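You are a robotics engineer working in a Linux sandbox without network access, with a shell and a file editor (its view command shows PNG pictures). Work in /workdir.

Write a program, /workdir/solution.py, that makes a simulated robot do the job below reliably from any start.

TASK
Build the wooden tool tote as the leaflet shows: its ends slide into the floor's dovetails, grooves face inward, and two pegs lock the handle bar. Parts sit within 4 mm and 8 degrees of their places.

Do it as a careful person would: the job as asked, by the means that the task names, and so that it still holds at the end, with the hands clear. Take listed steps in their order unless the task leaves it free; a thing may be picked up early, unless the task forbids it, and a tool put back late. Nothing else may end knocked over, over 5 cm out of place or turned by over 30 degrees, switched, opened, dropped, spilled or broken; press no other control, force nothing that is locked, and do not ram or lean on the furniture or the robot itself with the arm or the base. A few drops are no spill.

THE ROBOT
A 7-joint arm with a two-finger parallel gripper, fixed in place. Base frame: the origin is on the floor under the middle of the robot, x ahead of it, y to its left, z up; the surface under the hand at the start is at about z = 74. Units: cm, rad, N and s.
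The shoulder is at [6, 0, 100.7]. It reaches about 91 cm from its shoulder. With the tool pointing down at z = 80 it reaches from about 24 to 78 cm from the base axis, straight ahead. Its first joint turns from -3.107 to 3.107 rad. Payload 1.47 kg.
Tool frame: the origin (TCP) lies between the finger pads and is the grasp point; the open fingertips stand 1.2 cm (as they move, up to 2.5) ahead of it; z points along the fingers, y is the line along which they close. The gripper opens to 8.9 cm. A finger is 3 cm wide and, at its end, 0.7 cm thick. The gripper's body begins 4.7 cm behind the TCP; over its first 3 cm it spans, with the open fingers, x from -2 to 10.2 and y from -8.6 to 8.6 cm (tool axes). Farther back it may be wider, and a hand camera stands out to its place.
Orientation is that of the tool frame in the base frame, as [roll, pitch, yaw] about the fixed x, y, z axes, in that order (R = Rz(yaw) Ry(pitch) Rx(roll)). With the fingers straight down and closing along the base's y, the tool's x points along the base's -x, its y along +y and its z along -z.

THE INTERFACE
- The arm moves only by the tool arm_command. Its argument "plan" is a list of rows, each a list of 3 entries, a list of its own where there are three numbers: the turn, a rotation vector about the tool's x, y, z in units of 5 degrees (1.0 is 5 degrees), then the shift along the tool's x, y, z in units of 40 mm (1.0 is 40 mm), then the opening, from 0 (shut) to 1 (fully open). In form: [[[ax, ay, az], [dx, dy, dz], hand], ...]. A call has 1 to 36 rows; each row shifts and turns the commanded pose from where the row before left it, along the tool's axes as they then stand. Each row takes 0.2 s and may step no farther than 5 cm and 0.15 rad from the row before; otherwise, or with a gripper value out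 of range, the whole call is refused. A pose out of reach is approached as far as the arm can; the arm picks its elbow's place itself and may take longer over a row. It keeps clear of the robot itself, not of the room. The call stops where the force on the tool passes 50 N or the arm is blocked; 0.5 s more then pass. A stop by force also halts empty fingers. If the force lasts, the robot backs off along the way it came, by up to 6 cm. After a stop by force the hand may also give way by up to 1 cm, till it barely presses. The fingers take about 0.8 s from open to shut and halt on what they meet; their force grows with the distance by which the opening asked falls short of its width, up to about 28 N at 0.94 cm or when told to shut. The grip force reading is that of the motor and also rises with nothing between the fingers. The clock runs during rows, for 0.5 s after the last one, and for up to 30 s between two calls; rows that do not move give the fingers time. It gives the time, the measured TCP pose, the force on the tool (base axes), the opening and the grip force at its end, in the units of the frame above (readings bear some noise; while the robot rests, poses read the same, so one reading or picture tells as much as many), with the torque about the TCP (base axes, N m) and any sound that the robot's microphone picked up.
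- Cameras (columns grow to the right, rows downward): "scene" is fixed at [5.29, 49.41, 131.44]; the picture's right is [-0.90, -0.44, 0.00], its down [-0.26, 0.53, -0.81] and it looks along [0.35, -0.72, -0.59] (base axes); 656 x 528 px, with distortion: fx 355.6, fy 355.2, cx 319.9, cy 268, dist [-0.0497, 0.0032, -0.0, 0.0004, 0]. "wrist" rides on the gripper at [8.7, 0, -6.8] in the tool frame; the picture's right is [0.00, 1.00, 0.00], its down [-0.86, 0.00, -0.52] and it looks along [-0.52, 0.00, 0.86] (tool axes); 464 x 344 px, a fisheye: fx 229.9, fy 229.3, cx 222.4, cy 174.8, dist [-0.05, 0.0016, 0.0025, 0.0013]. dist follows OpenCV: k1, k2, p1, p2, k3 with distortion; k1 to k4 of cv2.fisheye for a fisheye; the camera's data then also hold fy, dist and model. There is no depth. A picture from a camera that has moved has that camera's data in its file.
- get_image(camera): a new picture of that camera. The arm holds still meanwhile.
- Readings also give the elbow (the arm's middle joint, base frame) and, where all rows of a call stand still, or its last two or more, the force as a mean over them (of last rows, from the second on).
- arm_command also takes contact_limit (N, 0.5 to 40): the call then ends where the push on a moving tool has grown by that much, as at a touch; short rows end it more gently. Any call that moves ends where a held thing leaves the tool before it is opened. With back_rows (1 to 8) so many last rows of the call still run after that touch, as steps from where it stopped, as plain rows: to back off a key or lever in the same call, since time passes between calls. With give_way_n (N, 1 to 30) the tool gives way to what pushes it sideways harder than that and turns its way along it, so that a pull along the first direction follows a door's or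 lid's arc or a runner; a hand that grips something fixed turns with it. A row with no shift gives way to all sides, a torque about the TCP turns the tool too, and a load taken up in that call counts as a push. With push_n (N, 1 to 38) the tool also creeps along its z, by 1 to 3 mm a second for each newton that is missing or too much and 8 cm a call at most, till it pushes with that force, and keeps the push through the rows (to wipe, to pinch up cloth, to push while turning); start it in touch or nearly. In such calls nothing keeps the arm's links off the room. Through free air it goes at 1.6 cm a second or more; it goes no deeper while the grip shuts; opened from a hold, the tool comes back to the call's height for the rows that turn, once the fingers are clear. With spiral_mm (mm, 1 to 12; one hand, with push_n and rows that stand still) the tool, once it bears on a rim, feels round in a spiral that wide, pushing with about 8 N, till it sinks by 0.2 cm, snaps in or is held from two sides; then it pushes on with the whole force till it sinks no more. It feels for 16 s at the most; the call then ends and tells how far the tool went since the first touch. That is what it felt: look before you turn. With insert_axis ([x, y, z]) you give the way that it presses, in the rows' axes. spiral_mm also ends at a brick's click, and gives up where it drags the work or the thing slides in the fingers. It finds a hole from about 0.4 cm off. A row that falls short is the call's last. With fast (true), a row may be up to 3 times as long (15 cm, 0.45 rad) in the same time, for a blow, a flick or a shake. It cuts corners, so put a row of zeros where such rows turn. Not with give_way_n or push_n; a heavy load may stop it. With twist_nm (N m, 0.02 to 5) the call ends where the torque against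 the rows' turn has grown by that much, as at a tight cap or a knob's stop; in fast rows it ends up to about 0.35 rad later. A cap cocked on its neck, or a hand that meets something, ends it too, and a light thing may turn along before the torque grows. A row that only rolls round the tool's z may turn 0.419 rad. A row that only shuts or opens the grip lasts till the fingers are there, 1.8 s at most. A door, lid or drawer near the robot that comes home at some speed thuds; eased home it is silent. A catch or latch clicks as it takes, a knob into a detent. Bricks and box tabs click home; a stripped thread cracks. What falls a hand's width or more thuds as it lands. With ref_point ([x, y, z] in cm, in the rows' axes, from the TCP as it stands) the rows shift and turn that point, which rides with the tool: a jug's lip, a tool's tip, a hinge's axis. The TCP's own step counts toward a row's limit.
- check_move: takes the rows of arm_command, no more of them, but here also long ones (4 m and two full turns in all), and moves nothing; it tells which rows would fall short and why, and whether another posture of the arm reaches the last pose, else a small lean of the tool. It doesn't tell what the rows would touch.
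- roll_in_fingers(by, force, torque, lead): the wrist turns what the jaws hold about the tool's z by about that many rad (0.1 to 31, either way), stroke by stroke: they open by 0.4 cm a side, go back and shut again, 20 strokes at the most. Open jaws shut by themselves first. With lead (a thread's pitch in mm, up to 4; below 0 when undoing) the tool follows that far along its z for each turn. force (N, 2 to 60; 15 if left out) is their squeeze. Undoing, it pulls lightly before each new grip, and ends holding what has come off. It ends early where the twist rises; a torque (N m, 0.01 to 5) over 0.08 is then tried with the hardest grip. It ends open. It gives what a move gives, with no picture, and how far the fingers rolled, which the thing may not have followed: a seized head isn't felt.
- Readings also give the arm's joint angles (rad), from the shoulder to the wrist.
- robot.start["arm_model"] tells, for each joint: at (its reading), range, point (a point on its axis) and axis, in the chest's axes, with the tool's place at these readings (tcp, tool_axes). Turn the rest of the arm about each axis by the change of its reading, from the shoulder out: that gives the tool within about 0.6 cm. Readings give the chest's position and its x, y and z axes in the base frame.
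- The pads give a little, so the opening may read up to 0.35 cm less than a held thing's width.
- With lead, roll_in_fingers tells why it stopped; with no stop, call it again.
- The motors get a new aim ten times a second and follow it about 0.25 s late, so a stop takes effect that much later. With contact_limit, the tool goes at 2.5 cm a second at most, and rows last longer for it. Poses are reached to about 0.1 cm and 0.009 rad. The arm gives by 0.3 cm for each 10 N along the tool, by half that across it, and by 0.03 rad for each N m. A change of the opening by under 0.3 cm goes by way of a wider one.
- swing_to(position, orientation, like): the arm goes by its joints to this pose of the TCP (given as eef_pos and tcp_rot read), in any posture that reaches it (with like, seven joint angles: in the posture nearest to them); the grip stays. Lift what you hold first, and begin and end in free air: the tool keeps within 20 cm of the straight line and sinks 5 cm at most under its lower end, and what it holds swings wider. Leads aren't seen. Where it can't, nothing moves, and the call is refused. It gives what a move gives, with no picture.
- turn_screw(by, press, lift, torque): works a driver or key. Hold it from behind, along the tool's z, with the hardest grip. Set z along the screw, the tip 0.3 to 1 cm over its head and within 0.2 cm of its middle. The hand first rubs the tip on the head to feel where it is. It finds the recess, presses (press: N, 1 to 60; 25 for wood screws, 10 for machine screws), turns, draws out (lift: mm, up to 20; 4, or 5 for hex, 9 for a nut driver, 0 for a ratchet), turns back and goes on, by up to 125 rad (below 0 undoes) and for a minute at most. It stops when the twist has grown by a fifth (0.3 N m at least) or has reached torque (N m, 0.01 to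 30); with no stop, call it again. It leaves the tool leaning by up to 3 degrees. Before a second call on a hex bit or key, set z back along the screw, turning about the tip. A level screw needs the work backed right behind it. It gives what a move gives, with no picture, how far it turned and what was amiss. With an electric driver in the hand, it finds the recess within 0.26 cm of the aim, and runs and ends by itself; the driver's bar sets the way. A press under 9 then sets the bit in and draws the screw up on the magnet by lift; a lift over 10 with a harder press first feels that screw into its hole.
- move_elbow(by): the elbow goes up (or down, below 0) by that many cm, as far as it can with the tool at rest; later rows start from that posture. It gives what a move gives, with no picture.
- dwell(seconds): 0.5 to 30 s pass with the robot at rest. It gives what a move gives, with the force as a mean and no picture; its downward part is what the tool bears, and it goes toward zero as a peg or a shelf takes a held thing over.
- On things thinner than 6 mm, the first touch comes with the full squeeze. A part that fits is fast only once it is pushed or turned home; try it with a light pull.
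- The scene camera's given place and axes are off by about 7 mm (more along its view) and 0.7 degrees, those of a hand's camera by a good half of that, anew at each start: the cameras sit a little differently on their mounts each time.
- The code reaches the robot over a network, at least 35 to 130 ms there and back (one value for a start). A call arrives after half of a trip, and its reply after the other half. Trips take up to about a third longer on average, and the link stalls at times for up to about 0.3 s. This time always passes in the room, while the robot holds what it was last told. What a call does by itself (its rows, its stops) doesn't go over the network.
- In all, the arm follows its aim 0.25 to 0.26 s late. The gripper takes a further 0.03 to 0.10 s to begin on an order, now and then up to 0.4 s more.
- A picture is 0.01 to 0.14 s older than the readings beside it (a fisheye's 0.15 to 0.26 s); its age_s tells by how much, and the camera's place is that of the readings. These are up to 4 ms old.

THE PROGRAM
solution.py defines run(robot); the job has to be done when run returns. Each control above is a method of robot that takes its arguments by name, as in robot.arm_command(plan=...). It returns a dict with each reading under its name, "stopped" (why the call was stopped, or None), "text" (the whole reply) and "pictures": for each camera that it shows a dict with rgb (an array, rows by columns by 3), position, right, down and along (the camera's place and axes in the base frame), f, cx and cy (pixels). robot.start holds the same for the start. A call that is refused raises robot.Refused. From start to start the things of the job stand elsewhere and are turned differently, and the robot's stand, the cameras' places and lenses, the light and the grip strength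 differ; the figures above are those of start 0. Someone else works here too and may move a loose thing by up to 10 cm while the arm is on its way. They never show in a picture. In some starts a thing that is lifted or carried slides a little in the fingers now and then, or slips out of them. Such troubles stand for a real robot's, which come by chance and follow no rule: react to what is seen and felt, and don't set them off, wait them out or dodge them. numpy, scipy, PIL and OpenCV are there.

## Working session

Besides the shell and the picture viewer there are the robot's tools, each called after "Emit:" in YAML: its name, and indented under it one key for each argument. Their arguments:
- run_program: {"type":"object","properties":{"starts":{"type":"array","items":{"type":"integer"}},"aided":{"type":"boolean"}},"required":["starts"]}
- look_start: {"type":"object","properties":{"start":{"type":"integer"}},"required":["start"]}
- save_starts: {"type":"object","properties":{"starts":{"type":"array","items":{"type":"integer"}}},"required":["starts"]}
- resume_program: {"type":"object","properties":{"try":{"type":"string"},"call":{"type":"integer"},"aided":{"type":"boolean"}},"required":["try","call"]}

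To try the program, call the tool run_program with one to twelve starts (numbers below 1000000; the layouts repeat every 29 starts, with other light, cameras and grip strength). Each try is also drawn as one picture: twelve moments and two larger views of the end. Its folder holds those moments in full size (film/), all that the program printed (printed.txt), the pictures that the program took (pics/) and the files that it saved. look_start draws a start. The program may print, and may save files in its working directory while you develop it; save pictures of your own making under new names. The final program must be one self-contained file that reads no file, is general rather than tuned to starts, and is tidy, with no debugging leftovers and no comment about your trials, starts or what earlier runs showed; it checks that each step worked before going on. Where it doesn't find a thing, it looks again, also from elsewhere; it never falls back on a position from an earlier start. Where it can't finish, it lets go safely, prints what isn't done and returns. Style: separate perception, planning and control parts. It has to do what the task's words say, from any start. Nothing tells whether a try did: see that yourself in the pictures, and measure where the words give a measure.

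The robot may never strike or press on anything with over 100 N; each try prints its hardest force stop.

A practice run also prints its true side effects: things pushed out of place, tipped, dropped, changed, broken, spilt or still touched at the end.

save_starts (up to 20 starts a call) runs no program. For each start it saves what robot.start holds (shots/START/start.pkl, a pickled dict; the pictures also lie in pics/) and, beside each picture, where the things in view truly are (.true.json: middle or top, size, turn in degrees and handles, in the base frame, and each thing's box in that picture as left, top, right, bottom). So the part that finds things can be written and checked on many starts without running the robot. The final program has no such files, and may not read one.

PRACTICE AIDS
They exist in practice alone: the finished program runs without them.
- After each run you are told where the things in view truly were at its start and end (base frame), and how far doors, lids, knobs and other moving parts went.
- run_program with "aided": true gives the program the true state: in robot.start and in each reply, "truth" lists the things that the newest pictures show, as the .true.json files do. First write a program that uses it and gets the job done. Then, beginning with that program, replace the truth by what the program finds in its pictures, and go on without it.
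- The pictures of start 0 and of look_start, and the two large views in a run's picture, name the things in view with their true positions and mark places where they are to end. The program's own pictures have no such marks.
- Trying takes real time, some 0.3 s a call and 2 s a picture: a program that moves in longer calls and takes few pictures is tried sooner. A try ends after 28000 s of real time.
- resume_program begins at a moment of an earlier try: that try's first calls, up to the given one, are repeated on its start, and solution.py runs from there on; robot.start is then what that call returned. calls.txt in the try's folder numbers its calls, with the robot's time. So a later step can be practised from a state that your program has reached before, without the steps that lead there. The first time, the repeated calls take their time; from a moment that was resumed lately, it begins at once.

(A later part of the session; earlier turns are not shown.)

```bash
cd /workdir; cat /tmp/5_job_v3.py; cp /tmp/5_job_v3.py dev/5_job_v3.py
```

```text
# ======================================================================================
# The job
# ======================================================================================

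# How far a frame may be off, as three shifts and three turns in its own axes.
NUDGED = (0.3, 0.3, 0.03, 0.0005, 0.0005, 0.006)
STANDING = (0.3, 0.3, 0.004, 0.001, 0.001, 0.02)
SEATED = (0.15, 0.15, 0.15, 0.01, 0.01, 0.01)
IN_STOPS = (0.04, 0.04, 0.004, 0.0005, 0.0005, 0.002)
IN_PLAY = (0.06, 0.06, 0.02, 0.003, 0.003, 0.002)
HELD_FAST = (0.03, 0.03, 0.02, 0.002, 0.002, 0.002)
TILTED = (0.1, 0.08, 0.02, 0.003, 0.05, 0.003)
SLID = (0.2, 0.03, 0.6, 0.002, 0.06, 0.002)


class Builder:
    def __init__(self, robot):
        self.robot = robot
        self.arm = Arm(robot)
        self.world = World()
        self.held = None
        self.built = []

    # ---- looking

    def look(self, *cameras):
        return [self.world.view(self.arm.picture(camera), self.arm.tool, self.arm.opening) for camera in cameras]

    def match(self, views, free, reaches=(8, 4, 2, 2)):
        """Matches the board, the tote and the given frames with new pictures."""
        world = self.world
        loose = {world.kit: NUDGED, world.floor: IN_STOPS, **{part: IN_PLAY for part in self.built}, **free}
        if not all(view.fisheye for view in views):
            loose[world.scene_camera] = (0.05, 0.05, 0.05, 0.001, 0.001, 0.001)
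        support = world.fit(views, loose, reaches=reaches, expected={world.floor: pose()})
        world.tool.T = self.arm.tool
        return support

    def check_hold(self, free=None):
        """Sees how the tote stands and whether the held part has slid in the fingers."""
        grip = self.world.grip
        views, before = self.look("wrist", "scene"), grip.T
        held_fast = self.match(views, {grip: HELD_FAST, **(free or {})}, (12, 6, 3, 2) if free else (4, 3, 2))
        refined, grip.T = grip.T, before
        slid = self.world.fit(views, {grip: SLID}, [self.held], (12, 6, 3, 2))
        if self.held.shape is PEG or slid.get(self.held, 0) < held_fast.get(self.held, 0) + 0.12:
            grip.T = refined
        self.world.tool.T = self.arm.tool
        self.arm.trim()

    def survey(self):
        """Finds the board and learns how the cameras sit."""
        world, arm = self.world, self.arm
        scene = world.view(self.robot.start["pictures"]["scene"], arm.tool, arm.opening)
        score, world.kit.T = world.guess_kit([scene])
        world.fit([scene], {world.kit: (2, 2, 1, 0.001, 0.001, 0.04)}, reaches=(10, 6, 3))
        first = self.on_board(SURVEY_POSES[0])
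        arm.move((at_height(arm.aim, max(arm.aim[2, 3], first[2, 3] + 8)), 3))
        arm.swing(at_height(first, arm.aim[2, 3]), ready_joints(first))
        free = {world.kit: (2, 2, 1, 0.002, 0.002, 0.04), world.wrist_camera: (0.5, 0.5, 0.5, 0.01, 0.01, 0.01)}
        expected = {world.kit: shift(*world.kit.T[:3, 3]) @ turn("z", heading(world.kit.T)),
                    world.wrist_camera: CAMERA_MOUNT, world.floor: pose()}
        views = []
        for spot in SURVEY_POSES:
            arm.move((self.on_board(spot), 3.5), *[(self.on_board(spot), 1)] * 2)
            views += self.look("wrist")
            world.fit(views, free, reaches=(14, 8, 4) if len(views) == 1 else (8, 4), expected=expected)
            arm.prepare_opening(3)
        free.update({part: STANDING for part in world.parts.values()})
        free[world.floor] = IN_STOPS
        for _ in range(2):
            world.fit(views, free, reaches=(3, 2), expected=expected)
            world.learn_spread(views)
        views = self.look("scene")
        for reaches in ((10, 6, 3, 2), (2,)):
            world.fit(views, {world.scene_camera: (1, 1, 1, 0.015, 0.015, 0.015)}, reaches=reaches)
            world.learn_spread(views)

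    # ---- moving

    def on_board(self, T):
        return self.world.kit.T @ T

    def board_pose(self, T):
        return inverse(self.world.kit.T) @ T

    def hover(self, goal):
        """Takes the empty hand over everything to a pose given on the board."""
        start = self.board_pose(self.arm.aim)
        way = [at_height(start, max(start[2, 3], CLEAR_Z)), at_height(goal, max(goal[2, 3], CLEAR_Z))]
        if abs(heading(turn("z", -90) @ way[0]) - heading(turn("z", -90) @ way[1])) > 120:
            way.insert(1, downward(*(way[0][:3, 3] + way[1][:3, 3]) / 2))
        self.arm.move(*[(self.on_board(T), 3.5) for T in way + [goal] * 3])
        self.arm.trim()

    def tool_for(self, T):
        """The tool's pose that puts the held part at a pose given in the floor's frame."""
        return self.world.floor.world() @ T @ inverse(self.world.grip.T @ self.held.T)

    def place_of(self, part):
        self.world.tool.T = self.arm.tool
        return inverse(self.world.floor.world()) @ part.world()

    def pick(self, part, grip, width, free=STANDING):
        """Grips the part with the tool at `grip` in its frame."""
        world, arm = self.world, self.arm
        arm.prepare_opening(width + 1.3)
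        above = shift(z=part.shape.high[2] + 4.0 - grip[2, 3])
        self.hover(above @ self.board_pose(part.world() @ grip))
        support = self.match(self.look("wrist"), {part: free})
        if support.get(part, 0) < 0.5:
            raise Trouble("it is not where it was")
        goal = part.world() @ grip
        arm.move((above @ goal, 1), (shift(z=0.4) @ goal, 0.5), (goal, 0.1), contact_limit=5)
        arm.set_opening(0)
        if abs(arm.opening - width) > 0.45:
            raise Trouble(f"the fingers closed to {arm.opening:.1f} cm instead of {width:.1f}")
        arm.holding, self.held = True, part
        off = to_vector(inverse(arm.tool) @ part.world() @ grip) * (1, 0, 1, 0, 1, 0)
        world.grip.T, part.T, part.parent = from_vector(off), inverse(grip), world.grip

    def let_go(self, part):
        """Opens the fingers a little and lifts them off the part."""
        arm = self.arm
        self.world.tool.T = arm.tool
        part.attach(self.world.floor)
        self.held = None
        arm.prepare_opening(arm.opening + 1.2)
        clear = at_height(arm.aim, apply(part.world(), part.shape.corners)[:, 2].max() + 4.0)
        arm.move((arm.aim, 1), (clear, 1.2), (clear, 1), (clear, 1))

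    def carry(self, *places):
        legs = [(self.tool_for(T), 2.5) for T in places[:-1]]
        self.arm.move(*legs, *self.arm.easing(self.tool_for(places[-1]), legs[-1][0] if legs else None))

    def lift(self, height):
        T = at_height(self.place_of(self.held), height)
        self.arm.move((shift(z=0.4) @ self.arm.aim, 0.2), (self.tool_for(T), 0.5), contact_limit=8)
        return T

    def feel_to(self, T, step, force):
        return self.arm.attempt((self.tool_for(T), step), contact_limit=force)

    def check_seat(self, part):
        self.match(self.look("wrist", "scene"), {part: SEATED})
        self.built.append(part)
        return to_vector(inverse(SEATS[part.name]) @ part.T)

    def slide(self, goal, way, rims):
        """Slides the held part to its goal along a direction in the floor's frame.

        The rims are the distances from the goal at which it enters a joint.
        """
        arm, way = self.arm, np.array(way, float)

        def left():
            return (goal[:3, 3] - self.place_of(self.held)[:3, 3]) @ way

        for _ in range(len(rims) + 3):
            marks = [mark for rim in rims for mark in ((rim + 0.3, 0.4), (rim - 0.5, 0.07))] + [(0.3, 0.4)]
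            marks = [(short, step) for short, step in marks if short < left()] + [(0.0, 0.08)]
            legs = [(self.tool_for(shift(*(-short * way)) @ goal), step) for short, step in marks]
            if arm.attempt(*legs, contact_limit=4) or abs(left()) < 0.2:
                return
            if any(abs(left() - rim) < 0.7 for rim in rims):
                arm.feel_round(self.world.floor.world()[:3, :3] @ way, 3, 0.3)
        raise Trouble("it does not go in")

    # ---- the steps

    def fit_end(self, part):
        seat = shift(z=0.03) @ SEATS[part.name]
        self.pick(part, inverse(self.place_of(part)) @ downward(*apply(self.place_of(part), (0, 0, 11.5))), 1.2)
        side = -1
        T = self.lift(2.8)
        entry = shift(0, side * 10.7) @ seat
        self.carry(shift(x=seat[0, 3] - T[0, 3]) @ T, at_height(entry, 2.8), shift(z=0.5) @ entry)
        self.check_hold()
        self.arm.attempt(*self.arm.easing(self.tool_for(entry)), contact_limit=3)
        self.slide(shift(0, side * 0.4) @ seat, (0, -side, 0), [9.4])
        self.match(self.look("wrist"), {self.world.grip: (0.1, 0.03, 0.05, 0.002, 0.005, 0.002)})
        self.arm.trim()
        self.feel_to(seat, 0.05, 6)
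        self.let_go(part)
        self.check_seat(part)

    def fit_side(self, part):
        seat = seat_for(part, self.world)
        self.pick(part, inverse(self.place_of(part)) @ downward(*(self.place_of(part)[:3, 3] + (-2, 0, 6.6)), 0), 1.0)
        T = self.lift(3.0)
        lane = np.sign(seat[1, 3]) * 7.0
        self.carry(shift(0, lane - T[1, 3]) @ at_height(T, 6), shift(0, lane - T[1, 3]) @ at_height(T, 8.5),
                   shift(0, lane - seat[1, 3]) @ at_height(seat, 8.5), at_height(seat, 8.3))
        self.check_hold()
        self.slide(shift(z=5.1) @ seat_for(part, self.world), (0, 0, -1), [2.1])
        if self.place_of(part)[2, 3] > 5:
            self.check_hold()
        self.slide(shift(z=0.1) @ seat_for(part, self.world), (0, 0, -1), [4.35])
        self.let_go(part)
        self.check_seat(part)

    def fit_divider(self, part):
        seat = seat_for(part, self.world)
        self.pick(part, downward(0, -3, 6.0, 90, 27), 0.8)
        T = self.lift(2.6)
        self.carry(at_height(T, 7.2), shift(-17, 0, 17), at_height(seat, 17), shift(z=6.5) @ seat)
        self.check_hold()
        self.slide(shift(z=0.1) @ seat_for(part, self.world), (0, 0, -1), [5.6])
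        self.let_go(part)
        self.check_seat(part)

    def wiggle(self, line, start, end, rows, sway, heave):
        """Moves the bar along a line and sways it, so that an end that it meets can fall back upright."""
        k = np.arange(1, rows + 1)
        fade = np.minimum((rows - k) / 8, 1)
        path = np.c_[np.interp(k, (0, rows - 8), (start, end)), sway * fade * np.sin(k * np.pi / 4),
                     heave * fade * np.sin(k * np.pi / 14)]
        return self.arm.attempt(*[(self.tool_for(line @ shift(*p)), 1) for p in path], contact_limit=6)

    def leans(self):
        ends = [self.world.parts[name] for name in TAKERS[BAR]]
        self.check_hold({end: TILTED for end in ends})
        out = [abs(apply(end.T, (0, 0, 12))[0]) - SLOT_X for end in ends]
        print("** leans", np.round(out, 2))
        return out

    def fit_bar(self, part):
        self.pick(part, downward(3, 0, 2.0, 180), 2.0)
        T = self.lift(4.5)
        line = shift(z=0.15) @ seat_for(part, self.world)
        self.carry(at_height(T, 12.85), shift(28.5, T[1, 3], 12.85), line @ shift(28.0))
        self.check_hold()
        line = shift(z=0.15) @ seat_for(part, self.world)
        self.feel_to(line @ shift(27.3), 0.1, 4)
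        self.wiggle(line, 27.3, 26.4, 36, 0.25, 0.12)
        self.leans()
        self.arm.attempt(*self.arm.easing(self.tool_for(line @ shift(12)), step=0.5), contact_limit=6)
        self.leans()
        self.feel_to(line @ shift(11.5, 0, -0.12), 0.1, 5)
        self.let_go(part)
        self.pick(part, downward(-6, 0, 1.6, 180, 22), 2.0, (0.3, 0.3, 0.03, 0.01, 0.02, 0.02))
        self.carry(line @ shift(5.2))
        self.leans()
        line = shift(z=0.15) @ seat_for(part, self.world)
        self.feel_to(line @ shift(4.3), 0.1, 4)
        self.wiggle(line, 4.3, 3.4, 36, 0.25, 0.12)
        self.leans()
        self.wiggle(line, 3.4, 0, 72, 0.15, 0.05)
        self.leans()
        self.feel_to(line @ shift(z=-0.12), 0.05, 6)
        self.let_go(part)
        self.check_seat(part)

    def fit_peg(self, part):
        seat = seat_for(part, self.world)
        self.pick(part, downward(0, 0, 4.97 + 2.42 - 1.4, 90), 1.17)
        T = self.lift(3.0)
        out = np.sign(seat[0, 3]) * 18
        way = [shift(18, 11.8, 3), shift(out, 11.8, 3)] if out < 0 else []
        self.carry(*way, shift(out, 0, 3), shift(out, 0, 15), at_height(seat, 15), shift(z=4) @ seat)
        self.check_hold()
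        self.slide(shift(z=1.65) @ seat_for(part, self.world), (0, 0, -1), [1.6])
        self.let_go(part)
        self.check_seat(part)

    def build(self):
        self.survey()
        steps = {END: self.fit_end, SIDE: self.fit_side, DIVIDER: self.fit_divider, BAR: self.fit_bar, PEG: self.fit_peg}
        for name in SEATS:
            part = self.world.parts[name]
            steps[part.shape](part)
        self.hover(downward(0, 0, 27))


def run(robot):
    Builder(robot).build()
```

```bash
cd /workdir; cat dev/debug.py dev/mk.sh dev/lg.sh dev/lib.py dev/t_plan.py dev/exp3.py dev/show.py
```

```text
# ---- development logging
import pickle, time, traceback, sys
np.set_printoptions(linewidth=200, suppress=True, precision=3)
LOG = []
def _fmt(v): return '[' + ' '.join('%6.2f' % x for x in v[:3]) + ' |' + ' '.join('%4.0f' % (x*1000) for x in v[3:]) + ']'
def _state(w):
    fr = dict(kit=w.kit, grip=w.grip, wc=w.wrist_camera, floor=w.floor, **w.parts)
    if w.scene_camera: fr['sc'] = w.scene_camera
    names = {id(f): k for k, f in fr.items()}; names[id(w.tool)] = 'tool'
    return dict(fr={k: (f.T.copy(), names.get(id(f.parent)), getattr(f, 'spread', 0)) for k, f in fr.items()}, missing=[m.name for m in w.missing])
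_B = [None]
KNOWN = ('t', 'eef_pos', 'tcp_rot', 'ft_force', 'moment', 'width', 'finger_force', 'joint angles', 'stopped', 'text', 'pictures', 'elbow', 'chest position', 'chest axes', "joints allow a turn about the tool's z of")
class _Robot:
    def __init__(s, r): s._r = r; s.start = r.start; s.Refused = r.Refused; s.n = 0
    def __getattr__(s, k):
        f = getattr(s._r, k)
        def g(**kw):
            s.n += 1
            r = f(**kw); b = _B[0]
            if k in ('arm_command', 'swing_to'):
                K = inverse(b.world.kit.T); fo = K[:3, :3] @ np.array(r['ft_force']); mo = K[:3, :3] @ np.array(r['moment'])
                fs = sys._getframe(1); names = []
                while fs and len(names) < 3:
                    if fs.f_code.co_name not in ('_send', 'attempt', 'move', '<genexpr>', 'g', 'h'): names.append(fs.f_code.co_name)
                    fs = fs.f_back
                o = {a: (np.round(v, 2).tolist() if not isinstance(v, bool) else v) for a, v in kw.items() if a not in ('plan', 'like', 'position', 'orientation')}
                A = b.arm.aim
                for row in kw.get('plan', []): A = A @ from_vector(np.r_[np.array(row[1]) * 4, np.array(row[0]) * np.radians(5)])
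                Tm = pose(r['eef_pos'], Rotation.from_euler('xyz', r['tcp_rot']).as_matrix())
                e = np.r_[K[:3, :3] @ (Tm[:3, 3] - A[:3, 3]), K[:3, :3] @ to_vector(Tm @ inverse(A))[3:]]
                st = (r['stopped'] or '').replace('the force on the tool changed by as much as was asked', 'TOUCH').split(';')[0]
                extra = {a: r[a] for a in r if a not in KNOWN and a != 'mean force' and not a.startswith('stopped in')}
                print('%3d %5.1f %-22s n%-2d at %s e%s F %s M %s w %.2f %s %s %s' % (s.n, r['t'], '<'.join(names[:2]), len(kw.get('plan', [])), np.round(apply(K, r['eef_pos']), 2), _fmt(e), np.round(fo, 1), np.round(mo, 2), r['width'], ' '.join('%s=%s' % (a[:2], v) for a, v in o.items()), st, extra or ''), '')
            return r
        return g
_view = World.view
def _v(self, picture, tool, opening):
    v = _view(self, picture, tool, opening); v.id = len(LOG)
    LOG.append(dict(kind='view', pic=picture, tool=tool, opening=opening, call=getattr(_B[0].robot, 'n', 0))); return v
World.view = _v
_fit = World.fit
def _f(self, views, free, *a, **kw):
    before = _state(self); T0 = {f: f.T for f in free}
    s = _fit(self, views, free, *a, **kw)
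    if sys._getframe(1).f_code.co_name in QUIET: return s
    LOG.append(dict(kind='fit', views=[v.id for v in views], before=before, after=_state(self)))
    b = _B[0]; self.tool.T = views[0].tool
    out = ['      fit#%d %s kit%s' % (len(LOG)-1, sys._getframe(2).f_code.co_name, _fmt(to_vector(inverse(T0.get(self.kit, self.kit.T)) @ self.kit.T)))]
    if self.grip in free and max(free[self.grip]) > 0.3:
        print('      slid', _fmt(to_vector(self.grip.T)), '%.2f' % s.get(b.held, -1)); return s
    if self.grip in free: out.append('grip' + _fmt(to_vector(self.grip.T)))
    for p in self.parts.values():
        if (p is b.held) or (p in free and len(views) < 3 and max(free[p]) > 0.07):
            P = inverse(self.floor.world()) @ p.world(); S = SEATS[p.name]
            if gap(P, RACKS[p.name][1]) < gap(P, S): S = RACKS[p.name][1]
            out.append('%s %s s%.2f' % (p.name, _fmt(np.r_[P[:3, 3] - S[:3, 3], to_vector(P @ inverse(S))[3:]]), s.get(p, -1)))
    print(*out, 'floor s%.2f' % s.get(self.floor, -1))
    return s
QUIET = ('_settle', 'search')
World.fit = _f
_run = run
_init = Builder.__init__
def _i(self, robot): _B[0] = self; _init(self, robot)
Builder.__init__ = _i
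def run(robot):
    import builtins; out = open('out.txt', 'w'); real = sys.stdout; sys.stdout = out
    t0 = time.process_time()
    try: _run(_Robot(robot))
    except Exception: traceback.print_exc(file=sys.stdout)
    w = _B[0].world
    print('kit', w.kit.T[:3, 3], heading(w.kit.T), 'mount', _fmt(to_vector(inverse(CAMERA_MOUNT) @ w.wrist_camera.T)), 'spread', w.wrist_camera.spread, w.scene_camera.spread, 'cpu', time.process_time() - t0)
    sys.stdout = real; out.close(); print(''.join(l[:160] + '\n' for l in open('out.txt').read().split('\n')[-3:]))
    pickle.dump(LOG, open('log.pkl', 'wb'))
#!/bin/bash
cd /workdir
if [ "$1" = final ]; then cat src/[0-9]*.py > solution.py; else cat src/[0-9]*.py dev/debug.py $@ > solution.py; fi
python3 -m pyflakes solution.py 2>/dev/null; python3 -c "import ast;ast.parse(open('solution.py').read())"
#!/bin/bash
grep -E "^ *[0-9]+ +[0-9.]+ .* n[0-9]|fit#|^--|^\*\*|went since" /workdir/runs/$1/out.txt | sed -E 's/ +/ /g; s/\[ /[/g; s/ \]/]/g' | cut -c1-${2:-260}
import glob,pickle,time,json
exec(''.join(open(f).read() for f in sorted(glob.glob('/workdir/src/[0-9]*.py'))))
from geo import sheet
np.set_printoptions(linewidth=200,suppress=True,precision=3)
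def tool_of(d): return pose(d['eef_pos'],Rotation.from_euler('xyz',d['tcp_rot']).as_matrix())
def overlay(w,view,sc=2,bodies=None,label='',hand=False,crop=None):
    im=cv2.resize(view.rgb[...,::-1].astype(np.uint8),None,fx=sc,fy=sc,interpolation=cv2.INTER_CUBIC)
    for e in w.edges(view,bodies or w.bodies(),2):
        good=e.found&(abs(e.misses())<1)
        for p,g in zip(e.uv,good):
            cv2.circle(im,tuple(int(round(c)) for c in (p+.5)*sc-.5),1 if sc>1.6 else 0,(0,255,0) if g else (0,0,255),-1)
    if hand:
        s=view.hand
        for p in view.project(apply(view.tool,s.points)): cv2.circle(im,tuple(int(round(c)) for c in (p+.5)*sc-.5),0,(255,255,0),-1)
    if crop: im=im[int(crop[2]*sc):int(crop[3]*sc),int(crop[0]*sc):int(crop[1]*sc)].copy()
    cv2.putText(im,label,(10,25),0,.7,(255,0,255),2)
    return im
def truth_kit(s):
    for t in json.load(open(f'/workdir/shots/{s}/pics/000_scene.true.json'))['things']:
        if t['name']=='tote end' and t['yaw']<0:
            T=shift(*t['centre'][:2],75.2)@turn('z',t['yaw']); return T@shift(20,7)
def restore(w,st):
    fr=dict(kit=w.kit,grip=w.grip,wc=w.wrist_camera,floor=w.floor,tool=w.tool,**w.parts)
    if 'sc' in st['fr']:
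        w.scene_camera=w.scene_camera or Camera(pose()); fr['sc']=w.scene_camera
    for k,(T,p,sp) in st['fr'].items():
        fr[k].T=T.copy(); fr[k].parent=fr.get(p)
        if k in('wc','sc'): fr[k].spread=sp
    w.missing={w.parts[m] for m in st['missing']}
def load(run):
    run=str(run); n,_,st=run.partition('_')
    return pickle.load(open(glob.glob(f'/workdir/runs/{int(n):03d}_start{st or "*"}/log.pkl')[0],'rb'))
def at_fit(L,i,when='after'):
    w=World(); restore(w,L[i][when])
    return w,[w.view(L[j]['pic'],L[j]['tool'],L[j]['opening']) for j in L[i]['views']]
def grid(ims,n,out='/workdir/dev/sheet.png'):
    H=max(i.shape[0] for i in ims); W=max(i.shape[1] for i in ims)
    ims=[cv2.copyMakeBorder(i,0,H-i.shape[0],0,W-i.shape[1],0) for i in ims]
    while len(ims)%n: ims.append(0*ims[0])
    cv2.imwrite(out,np.vstack([np.hstack(ims[k:k+n]) for k in range(0,len(ims),n)]))
from lib import *
w=World(); w.kit.T=truth_kit(5)
def desc(P,T):
    c=P.coordinates(T); return '(%.1f %.1f %.1f f%.0f t%.0f,%.0f)'%(*c[:3],*np.degrees(c[3:]))
cur=downward(22,-2,19.5)
def show(p,joints,exact,entered=False):
    t=time.time(); P=Planner(w,p); t1=time.time()
    m=next(P.moves(joints(P),exact,entered),None); t2=time.time()
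    if m is None: print(p.name,'NO MOVE'); return
    tool=P.place@m.naming@m.grip; s=''
    if not entered:
        load=P.load(m.grip,m.width); a=P.clear_above(tool,load); r=P.route(a,m.joint.start@m.grip,load)
        s='lift %.1f '%(a[2,3]-tool[2,3])+' '.join(desc(P,T) for T,U in zip(r,r[1:]) if gap(T,U)<1e-6)
    print(p.name,'w',m.width,'pick',desc(P,tool),'run',m.run_up.round(1),'goal',desc(P,m.joint.goal@m.grip),'| %.1f %.1f %.1f'%(t1-t,t2-t1,time.time()-t2),'\n     ',s)
    return m
if __name__=='__main__':
  for n in SEATS:
    p=w.parts[n]; show(p,lambda P:[joint_of(p,w)],True)
    if p.shape is BAR:
        p.T=SEATS[n]@shift(11.5); show(p,lambda P:[joint_of(p,w,True)],True,True)
    p.T=SEATS[n]

def _build(self):
    self.survey(); w, arm = self.world, self.arm
    def chk(*poses):
        aims=[arm.aim]+[self.on_board(T) for T in poses]
        steps = [to_vector(inverse(a) @ b) for a, b in zip(aims, aims[1:])]
        r=self.robot.check_move(plan=[[(s[3:] / np.radians(5)).tolist(), (s[:3] / 4).tolist(), 0.5] for s in steps])
        print('** check', {k:v for k,v in r.items()})
    chk(downward(0,0,20))
    chk(downward(0,0,20,0),downward(0,0,20,-90),downward(0,0,20,-170),downward(0,60,20,-170),downward(0,0,20,-170))
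    print('** ranges',[j['range'] for j in self.robot.start['arm_model']['joints']] if 'joints' in self.robot.start['arm_model'] else self.robot.start['arm_model'])
    def drop(name, grip, width, rise, way):
        part=w.parts[name]; self.pick(part, grip, width)
        T=self.lift(self.place_of(part)[2,3]+rise)
        arm.move((self.tool_for(shift(*way)@T),2))
        A=self.tool_for(shift(*(np.array(way)*1.0+unit(np.array(way,float))*8))@T)
        w.tool.T=arm.tool; part.attach(w.kit); self.held=None; arm.prepare_opening(width+1.5); arm.attempt((A,2)); w.missing.add(part)
        c=part.T[:3,3]; V=[]
        for du,f in ((0,90),(12,150),(-12,30)):
            self.hover(downward(np.clip(c[0]+du,-26,26),np.clip(c[1],-8,4)-5,24,f,15)); V+=self.look('wrist')
        r=self.robot.get_image(camera='scene'); V.append(w.view(r['pictures']['scene'],arm.tool,arm.opening))
        self.match(V,{}); print('** drop',name,len(LOG)-1,[t for t in r.get('truth',[]) if name.split()[1] in str(t.get('name'))] if isinstance(r.get('truth'),list) else r.get('truth'))
    P=w.parts
    drop('first peg', downward(0,0,6,90),1.17,4,(-3,-4,0))
    drop('first divider', downward(0,-3,6,90,27),.8,3,(5,0,0))
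    drop('first side', inverse(P['first side'].T)@downward(25,-6.3,6.6,0),1.0,8.5,(-14,3,0))
    drop('handle bar', downward(3,0,2,180),2,8,(0,-8,0))
    drop('first end', downward(0,0,11.5),1.2,3,(3,-2,0))
Builder.build=_build
from lib import *
import sys
L=load(sys.argv[1]); mode=sys.argv[2]; ims=[]
for i in map(int,sys.argv[3].split(',')):
    w,V=at_fit(L,i)
    for v in V[-2:]:
        if ('w' in mode and v.fisheye) or ('s' in mode and not v.fisheye):
            b=[w.board] if 'r' in mode else None
            sc=1.3 if 'm' in mode else 2
            if v.fisheye: ims.append(overlay(w,v,sc,b,label=str(i),hand='h' in mode))
            else:
                w.tool.T=v.tool; c=v.project(v.tool[:3,3][None]+(0,0,-3))[0]; x0=int(np.clip(c[0]-116,0,656-232)); y0=int(np.clip(c[1]-86,0,528-172))
                ims.append(overlay(w,v,2*sc,b,label=str(i),hand='h' in mode,crop=(x0,x0+232,y0,y0+172)))
grid(ims,3 if 'm' in mode else 2)
```

```bash
cd /workdir; ls runs runs/013_start5 | head -50; dev/lg.sh 013_start5 200 | tail -75; cd dev; python3 t_plan.py
```

```text
runs:
002_start1
004_start0
005_start0
006_start0
007_start0
008_start0
009_start0
010_start0
011_start0
012_start1
012_start2
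012_start4
013_start0
013_start3
013_start5
014_start6
014_start7
015_start6

runs/013_start5:
calls.txt
film
film.png
log.pkl
out.txt
pics
printed.txt
solution.py
 fit#69 pick kit[0.01 0.02 0.04 | 0 1 2] first divider [-0.06 -0.04 -0.01 | 0 0 -2] s0.80 floor s0.85
 85 199.5 pick<fit_divider n12 at [-22.61 5.57 5.86] e[-0.08 0.09 -0.13 | 1 1 3] F [-1. -0.6 -0.3] M [-0.01 0.04 0.] w 2.12 co=5 
 86 200.7 set_opening<pick n1 at [-22.6 5.58 5.87] e[-0.08 0.10 -0.12 | 1 -1 2] F [-0.6 -0.7 0.4] M [-0.01 -0.03 0.02] w 0.79 
 87 203.0 lift<fit_divider n8 at [-22.7 5.68 8.3] e[-0.10 0.11 -0.17 | 0 2 1] F [-0.4 -0.5 -0.3] M [0.04 0.02 -0.03] w 0.79 co=8 
 88 209.7 carry<fit_divider n30 at [5.49 -2.75 14.13] e[-0.03 0.08 0.02 | 0 1 1] F [-0.1 0.1 0.5] M [0. 0.03 -0.04] w 0.79 
 fit#72 check_hold kit[0.01 -0.04 -0.01 | -0 -1 0] grip[-0.07 -0.00 -0.08 | -0 14 0] first divider [-0.00 0.22 6.42 | 13 1 -2] s0.85 floor s0.94
 fit#73 check_hold kit[-0.02 0.00 -0.01 | -0 -1 0] grip[-0.03 -0.01 -0.15 | -1 -1 1] first divider [0.01 0.14 6.46 | -3 2 -3] s0.82 floor s0.94
 91 217.8 slide<fit_divider n30 at [5.5 -2.67 7.67] e[-0.01 0.17 -0.05 | -2 0 0] F [-0.1 -0.2 -0.] M [-0.02 0.02 0.] w 0.79 co=4 stopped in row 30: TOUCH 
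 92 220.1 let_go<fit_divider n7 at [5.51 -2.72 11.4] e[-0.01 0.13 -0.07 | -2 0 0] F [0.2 0.5 -0.4] M [-0. -0.04 -0.01] w 2.00 
 fit#76 check_seat kit[0.01 0.05 0.01 | 0 -0 -0] first divider [0.03 0.16 -0.07 | -2 1 -4] s0.91 floor s0.92
 95 225.4 hover<pick n19 at [-29.88 5.55 9.61] e[0.11 0.04 -0.06 | -1 1 -2] F [-0.2 -0.4 0.5] M [-0.03 -0.03 -0.01] w 2.00 
 fit#78 pick kit[0.02 0.02 0.07 | 0 0 1] second divider [-0.04 0.00 -0.00 | -0 0 1] s0.70 floor s0.92
 97 228.9 pick<fit_divider n13 at [-30.13 5.66 5.91] e[-0.14 0.14 -0.09 | -1 0 -3] F [0.1 -0. 0.8] M [0.04 -0.01 -0.] w 2.00 co=5 
 98 230.0 set_opening<pick n1 at [-30.09 5.66 5.89] e[-0.10 0.15 -0.11 | -1 0 4] F [1.6 -0.7 0.5] M [-0.01 0.01 -0.03] w 0.79 
 99 232.2 lift<fit_divider n8 at [-30.17 5.79 8.5] e[-0.07 0.13 0.01 | 0 -0 2] F [-0.3 0.7 -0.6] M [-0.01 -0.01 0.03] w 0.79 co=8 
100 238.7 carry<fit_divider n29 at [-0.05 -2.61 14.07] e[-0.08 0.14 -0.08 | 2 2 4] F [0.5 0.6 -0.7] M [0. -0. 0.01] w 0.79 
 fit#81 check_hold kit[-0.05 -0.02 -0.06 | -0 -0 -1] grip[-0.25 0.02 -0.04 | 0 6 -1] second divider [0.02 0.14 6.26 | 4 1 -3] s0.75 floor s0.93
 fit#82 check_hold kit[-0.00 0.00 -0.01 | -0 -0 -0] grip[-0.09 0.01 -0.14 | 0 1 -0] second divider [0.01 0.21 6.42 | -1 1 -3] s0.74 floor s0.93
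103 242.4 slide<fit_divider n30 at [-0.01 -2.63 13.25] e[-0.00 0.08 5.49 | -0 1 0] F [0.1 0.4 -0.4] M [-0.01 0. 0.] w 0.79 co=4 stopped in row 10: TOUCH 
104 267.1 feel_round<slide n1 at [0.13 -3.21 7.63] e[0.13 -0.49 -5.61 | 9 -2 -11] F [0.1 1.9 4.9] M [0.04 -0.01 0.01] w 0.79 pu=3 sp=3.0 in=[-0.45, 0.0, 0.89] {'the tool went since the first touch': [
105 267.9 slide<fit_divider n7 at [0.13 -3.21 7.64] e[0.13 -0.49 -0.11 | 10 -2 -11] F [-0.3 3.4 -1.3] M [0.07 -0.03 0.02] w 0.79 co=4 stopped in row 1: TOUCH 
106 270.4 let_go<fit_divider n7 at [0.13 -3.27 11.52] e[-0.01 -0.05 0.06 | 1 -0 -0] F [0.7 -0.3 -0.3] M [0.01 0.02 0.02] w 1.98 
 fit#85 check_seat kit[0.02 -0.00 -0.02 | 0 0 -0] second divider [0.10 -0.23 -0.14 | 8 -5 -10] s0.90 floor s0.90
109 275.6 hover<pick n18 at [-33.61 -9.95 9.69] e[-0.09 0.09 0.02 | 2 -1 -5] F [-0.4 0.3 0.3] M [0.03 -0.03 -0.01] w 1.98 
 fit#87 pick kit[0.00 0.01 0.05 | 0 0 1] third divider [-0.06 0.01 -0.01 | -0 -0 -2] s0.93 floor s0.91
111 279.1 pick<fit_divider n13 at [-33.47 -10.03 5.99] e[0.04 -0.01 -0.01 | 4 -1 -3] F [0.1 0.1 0.2] M [-0.01 -0.05 0.01] w 1.98 co=5 
112 280.2 set_opening<pick n1 at [-33.47 -10.03 5.98] e[0.04 -0.01 -0.02 | 4 -1 -3] F [0.2 0.4 0.7] M [0. 0.01 0.03] w 0.78 
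113 282.4 lift<fit_divider n8 at [-33.43 -10.02 8.62] e[0.03 0.01 0.03 | -2 0 0] F [-0.1 0.5 0.] M [0.02 -0.04 0.04] w 0.78 co=8 
114 288.9 carry<fit_divider n29 at [-5.34 -3.26 14.13] e[0.01 -0.02 -0.10 | -0 1 -0] F [-0.1 -0.5 -0.2] M [0. -0. 0.01] w 0.78 
 fit#90 check_hold kit[-0.01 -0.01 -0.03 | -0 -0 -1] grip[0.13 0.01 0.16 | 0 -64 -1] third divider [0.15 -0.43 6.10 | -62 0 -2] s0.82 floor s0.87
117 296.9 slide<fit_divider n32 at [-5.28 -3.36 8.03] e[0.09 0.10 0.11 | 1 1 1] F [0.2 0.2 0.3] M [-0.01 0.01 -0.01] w 0.78 co=4 
118 299.2 let_go<fit_divider n7 at [-5.24 -3.37 11.66] e[0.12 0.10 0.03 | 1 1 1] F [-0. 0.1 -0.9] M [-0.01 -0.01 0.01] w 1.99 
 fit#93 check_seat kit[-0.01 -0.00 -0.01 | -0 0 0] third divider [0.18 -0.23 -0.08 | 1 2 2] s0.74 floor s0.95
121 305.0 hover<pick n21 at [2.99 11.95 7.13] e[-0.01 0.15 -0.08 | -3 1 -3] F [0.7 0.3 -0.2] M [-0.01 0.01 0.01] w 3.31 
 fit#95 pick kit[-0.00 0.00 -0.00 | -0 -0 -1] handle bar [-0.23 -0.02 0.00 | 1 -0 1] s0.97 floor s0.81
123 308.4 pick<fit_bar n12 at [2.86 11.86 4.38] e[0.04 0.07 0.18 | -2 1 5] F [0.4 0.1 0.9] M [-0.01 0.01 -0.02] w 3.31 co=5 
124 309.6 set_opening<pick n1 at [2.86 11.85 4.37] e[0.04 0.06 0.17 | -2 1 5] F [0. -0.4 0.2] M [0.03 0.03 -0.02] w 2.00 
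125 311.9 lift<fit_bar n8 at [3.04 11.81 6.79] e[0.18 -0.03 0.12 | -0 -0 -0] F [-0.8 0.2 0.1] M [0.01 -0.01 -0.] w 2.00 co=8 
126 318.8 carry<fit_bar n31 at [31.47 -0.11 15.11] e[0.12 0.07 0.10 | -1 -0 5] F [1.2 -0.2 -0.9] M [-0.01 -0.03 0.01] w 2.00 
 fit#98 check_hold kit[-0.01 -0.03 -0.05 | 0 1 0] grip[-0.18 0.01 0.18 | 0 4 0] handle bar [28.63 -0.14 0.31 | -4 3 5] s0.96 floor s0.84
 fit#99 check_hold kit[0.00 0.00 -0.00 | 0 0 -0] grip[0.04 0.01 0.16 | 0 -0 0] handle bar [28.42 -0.12 0.34 | -4 -1 5] s0.96 floor s0.83
129 327.6 slide<fit_bar n36 at [21.35 -0.07 14.94] e[-0.04 0.12 -0.06 | -1 -0 7] F [0.1 -0.5 -1.4] M [0. -0.04 0.01] w 2.00 co=4 
130 332.1 slide<fit_bar n19 at [15.11 -0.11 15.04] e[0.02 0.08 0.04 | -3 -0 7] F [-0.5 -0.2 -0.5] M [0.01 -0.04 -0.] w 2.00 co=4 
 fit#102 check_hold kit[-0.02 0.01 0.01 | -0 0 0] grip[-0.13 0.01 0.18 | 0 3 -0] handle bar [12.24 -0.17 0.16 | -4 2 5] s0.94 floor s0.94
 fit#103 check_hold kit[-0.01 0.00 -0.00 | -0 0 -0] grip[0.03 0.01 0.15 | 0 -0 -0] handle bar [12.09 -0.17 0.18 | -4 -2 5] s0.95 floor s0.94
133 335.1 feel_to<fit_bar n6 at [14.52 -0.1 14.93] e[-0.07 0.09 0.05 | -1 -2 -3] F [-0.1 -1.3 0.3] M [0.05 -0.02 0.03] w 2.00 co=5 
134 337.2 let_go<fit_bar n6 at [14.64 -0.1 17.87] e[0.04 0.09 0.05 | -1 -2 -3] F [-0.1 0.1 0.1] M [0.01 -0.01 -0.] w 3.24 
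135 339.3 hover<pick n7 at [7.43 -0.05 17.72] e[-0.07 0.03 -0.03 | 0 0 -0] F [-0.3 -0.4 -0.1] M [-0.01 -0.04 -0.03] w 3.24 
 fit#105 pick kit[0.01 -0.02 0.01 | 0 0 -1] handle bar [11.62 -0.08 0.08 | -0 2 -3] s0.95 floor s0.95
137 342.8 pick<fit_bar n12 at [7.71 -0.01 14.45] e[0.08 0.04 0.06 | -1 -4 1] F [-0.6 -0.3 0.1] M [0.02 0.01 -0.] w 3.24 co=5 
138 343.8 set_opening<pick n1 at [7.72 -0.02 14.44] e[0.09 0.03 0.05 | -1 6 1] F [0.4 -0.1 1.1] M [-0.01 -0.01 -0.03] w 1.99 
139 346.7 carry<fit_bar n11 at [1.05 -0.12 14.52] e[0.01 0.07 0.02 | 1 2 -2] F [-0.6 -0.1 0.3] M [-0. 0.01 0.01] w 1.99 
 fit#108 check_hold kit[0.00 0.03 -0.00 | -0 -0 0] grip[0.23 0.00 0.07 | -0 -5 1] handle bar [4.90 -0.18 0.14 | -1 3 -5] s0.91 floor s0.94
 fit#109 check_hold kit[0.01 0.00 0.00 | -0 0 0] grip[0.07 0.01 0.07 | -0 -7 1] handle bar [5.05 -0.18 0.15 | -1 1 -5] s0.93 floor s0.94
142 353.8 slide<fit_bar n26 at [-3.57 -0.25 14.51] e[-0.02 -0.04 -0.01 | 1 2 -4] F [-0.1 0.6 -0.7] M [0. 0.03 0.03] w 1.99 co=4 
 fit#112 check_hold kit[0.01 -0.02 0.02 | 0 -0 1] grip[-0.06 0.01 0.10 | 0 -2 0] handle bar [0.52 -0.24 0.07 | -2 6 -2] s0.96 floor s0.80
 fit#113 check_hold kit[-0.00 -0.00 0.00 | -0 0 -0] grip[0.07 0.01 0.09 | -0 -6 -0] handle bar [0.39 -0.24 0.10 | -1 1 -2] s0.95 floor s0.82
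145 357.2 feel_to<fit_bar n8 at [-3.9 -0.18 14.43] e[0.02 0.02 -0.00 | -1 2 -2] F [0.4 0.1 0.1] M [0.01 0.06 -0.01] w 1.99 co=6 
146 359.3 let_go<fit_bar n6 at [-3.84 -0.27 17.83] e[0.08 -0.06 0.07 | 1 2 -2] F [0.6 0.4 0.1] M [-0. 0.01 0.] w 3.15 
 fit#116 check_seat kit[0.00 -0.01 -0.01 | 0 -0 -0] handle bar [0.17 -0.18 0.03 | -12 4 -2] s0.96 floor s0.87
149 364.6 hover<pick n18 at [25.04 6.22 9.6] e[0.02 0.23 0.23 | 1 2 6] F [0.1 0.4 -0.3] M [-0.02 0.01 0.] w 2.43 
 fit#118 pick kit[0.01 0.04 0.02 | 0 0 0] first peg [-0.02 -0.02 0.00 | 0 -0 9] s0.88 floor s0.91
151 368.0 pick<fit_peg n12 at [25.04 5.98 6.38] e[0.04 0.01 -0.01 | 0 1 0] F [0.6 0.3 0.] M [0.03 -0.03 0.01] w 2.43 co=5 
152 369.2 set_opening<pick n1 at [25.04 5.98 6.38] e[0.04 0.01 -0.01 | 0 1 0] F [-0.1 -0.5 -0.4] M [0.02 0.05 -0.01] w 1.20 
153 371.5 lift<fit_peg n8 at [25.03 5.92 9.02] e[-0.01 -0.06 0.04 | 2 0 -0] F [-0.4 0.8 -0.6] M [0.01 -0.02 -0.05] w 1.20 co=8 
154 376.0 carry<fit_peg n19 at [12.99 -0.3 20.31] e[-0.01 -0.11 -0.04 | -3 0 1] F [0.3 -0.6 -0.2] M [0.05 -0.02 -0.04] w 1.20 
 fit#121 check_hold kit[0.01 -0.00 -0.01 | 0 0 -0] grip[-0.32 0.01 0.31 | -0 -19 -0] first peg [0.20 -0.79 3.62 | -23 -1 1] s0.80 floor s0.79
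157 380.5 slide<fit_peg n20 at [12.95 0.21 19.7] e[-0.07 -0.03 1.36 | 3 -4 3] F [1.2 0.1 1.] M [-0. 0.01 -0.03] w 1.20 co=4 stopped in row 14: TOUCH 
158 397.8 feel_round<slide n1 at [12.93 0.6 19.7] e[-0.10 0.36 0.00 | -0 2 -15] F [-0.6 -0.3 2.6] M [-0.05 0.02 0.01] w 1.20 pu=3 sp=3.0 in=[-0.02, 0.0, 1.0] {'the tool went since the first touch': [0
159 400.2 slide<fit_peg n13 at [13.06 0.28 19.69] e[0.03 0.04 1.35 | 7 2 11] F [1. 1.4 -0.1] M [0.04 -0.01 -0.01] w 1.20 co=4 stopped in row 9: TOUCH 
160 417.5 feel_round<slide n1 at [13.06 0.59 19.71] e[0.06 0.25 0.20 | -0 -6 -1] F [0.4 0.1 3.] M [-0.01 0.04 0.02] w 1.20 pu=3 sp=3.0 in=[-0.02, 0.0, 1.0] {'the tool went since the first touch': [0.2
161 419.9 slide<fit_peg n13 at [13.05 0.26 19.68] e[0.03 0.01 1.34 | 9 -3 20] F [0.6 0.3 1.2] M [0.01 0.01 -0.01] w 1.20 co=4 stopped in row 9: TOUCH 
162 437.0 feel_round<slide n1 at [13.05 0.6 19.68] e[0.02 0.24 0.16 | 2 6 29] F [0.1 -0.6 1.7] M [-0.04 -0.01 0.] w 1.20 pu=3 sp=3.0 in=[-0.02, -0.0, 1.0] {'the tool went since the first touch': [0.17
163 439.5 slide<fit_peg n15 at [13.06 0.53 19.68] e[0.03 0.29 1.34 | 7 -5 -3] F [-0.1 -0.8 2.6] M [-0.04 0.04 -0.01] w 1.20 co=4 stopped in row 9: TOUCH 
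164 456.4 feel_round<slide n1 at [13.04 0.84 19.7] e[0.00 0.39 0.12 | -3 -7 -26] F [-0.4 -1.1 0.8] M [-0.04 0.01 0.03] w 1.20 pu=3 sp=3.0 in=[-0.02, 0.0, 1.0] {'the tool went since the first touch': [
first end w 1.2 pick (-20.0 -7.0 11.6 f90 t0,0) run [-0. -0.  7.] goal (11.5 0.0 12.6 f90 t0,0) | 0.0 0.1 0.1 
      lift 3.8 (-16.0 -7.0 15.4 f90 t-0,0) (-16.0 -7.0 14.5 f90 t-0,0) (11.5 -10.7 14.5 f90 t-0,0)
second end w 1.2 pick (-26.8 -7.0 11.6 f90 t0,-0) run [-0. -0.  7.] goal (-11.5 0.0 12.6 f90 t-0,-0) | 0.0 0.0 0.1 
      lift 3.8 (-11.5 -10.7 15.4 f90 t-0,-0) (-11.5 -10.7 14.5 f90 t-0,-0)
first side w 1.0 pick (29.0 -6.3 6.7 f-0 t-0,0) run [0. 0. 5.] goal (2.0 5.6 7.1 f0 t0,0) | 0.0 0.1 0.4 
      lift 3.3 (29.0 -6.3 15.0 f-0 t-0,0) (29.0 7.0 15.0 f-0 t-0,0) (8.0 7.0 15.0 f0 t-0,0) (8.0 7.0 17.5 f0 t-0,0) (2.0 5.6 17.5 f0 t-0,0)
second side w 1.0 pick (29.0 -12.5 6.7 f0 t-0,-0) run [-0.  0.  5.] goal (2.0 -5.6 7.1 f0 t-0,-0) | 0.0 0.1 0.1 
      lift 3.3 (8.0 -11.5 10.0 f0 t-0,-0) (8.0 -11.5 17.5 f0 t-0,-0) (2.0 -5.6 17.5 f0 t-0,-0)
first divider w 0.8 pick (-22.5 5.4 5.7 f90 t0,-30) run [-0. -0.  5.] goal (5.5 -3.1 7.6 f90 t0,-30) | 0.0 0.2 0.5 
      lift 3.0 (-22.5 5.4 13.7 f90 t-0,-30) (-22.5 11.5 13.7 f90 t-0,-30) (-8.0 11.5 13.7 f90 t-0,-30) (-8.0 11.5 14.5 f90 t-0,-30) (5.5 -3.1 14.5 f90 t-0,-30)
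second divider w 0.8 pick (-30.0 8.5 5.9 f90 t0,0) run [-0. -0.  4.] goal (0.0 0.0 7.8 f90 t-0,0) | 0.0 0.1 0.6 
      lift 2.8 (-30.0 8.5 16.6 f90 t-0,0) (-8.0 11.5 16.6 f90 t-0,0) (-8.0 11.5 14.7 f90 t-0,0) (0.0 0.0 14.7 f90 t-0,0)
third divider w 0.8 pick (-33.5 -10.1 5.7 f90 t0,-30) run [-0. -0.  5.] goal (-5.5 -3.1 7.6 f90 t0,-30) | 0.0 0.1 0.9 
      lift 3.0 (-33.5 -10.1 10.2 f90 t-0,-30) (-16.0 -7.0 10.2 f90 t-0,-30) (-16.0 -7.0 22.5 f90 t-0,-30) (-5.5 -3.1 22.5 f90 t-0,-30) (-5.5 -3.1 14.5 f90 t-0,-30)
handle bar w 2.0 pick (3.3 11.8 4.5 f0 t0,15) run [ 0. -0.  3.] goal (14.8 -0.0 15.1 f0 t0,15) | 0.0 0.4 0.2 
      lift 1.2 (32.0 11.5 5.7 f-0 t-0,15) (32.0 11.5 15.1 f-0 t-0,15) (32.5 -0.0 15.1 f0 t-0,15)
handle bar w 2.0 pick (8.8 -0.0 14.0 f0 t0,15) run [ 0. -0.  4.] goal (-2.7 -0.0 14.1 f0 t0,15) | 0.0 0.2 0.0 
      
first peg w 1.16 pick (25.0 6.0 6.5 f90 t0,0) run [-0. -0.  3.] goal (12.8 0.0 18.1 f90 t0,0) | 0.0 0.1 0.1 
      lift 3.5 (16.0 7.0 10.0 f90 t-0,0) (16.0 7.0 21.3 f90 t-0,0) (14.4 0.0 21.3 f90 t-0,0)
second peg w 1.16 pick (31.0 6.0 6.5 f90 t0,0) run [-0. -0.  3.] goal (-12.8 -0.0 18.1 f90 t0,0) | 0.0 0.0 0.2 
      lift 3.5 (31.0 11.5 10.0 f90 t-0,0) (-16.0 11.5 10.0 f90 t-0,0) (-16.0 11.5 21.3 f90 t-0,0) (-14.4 -0.0 21.3 f90 t-0,0)
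```

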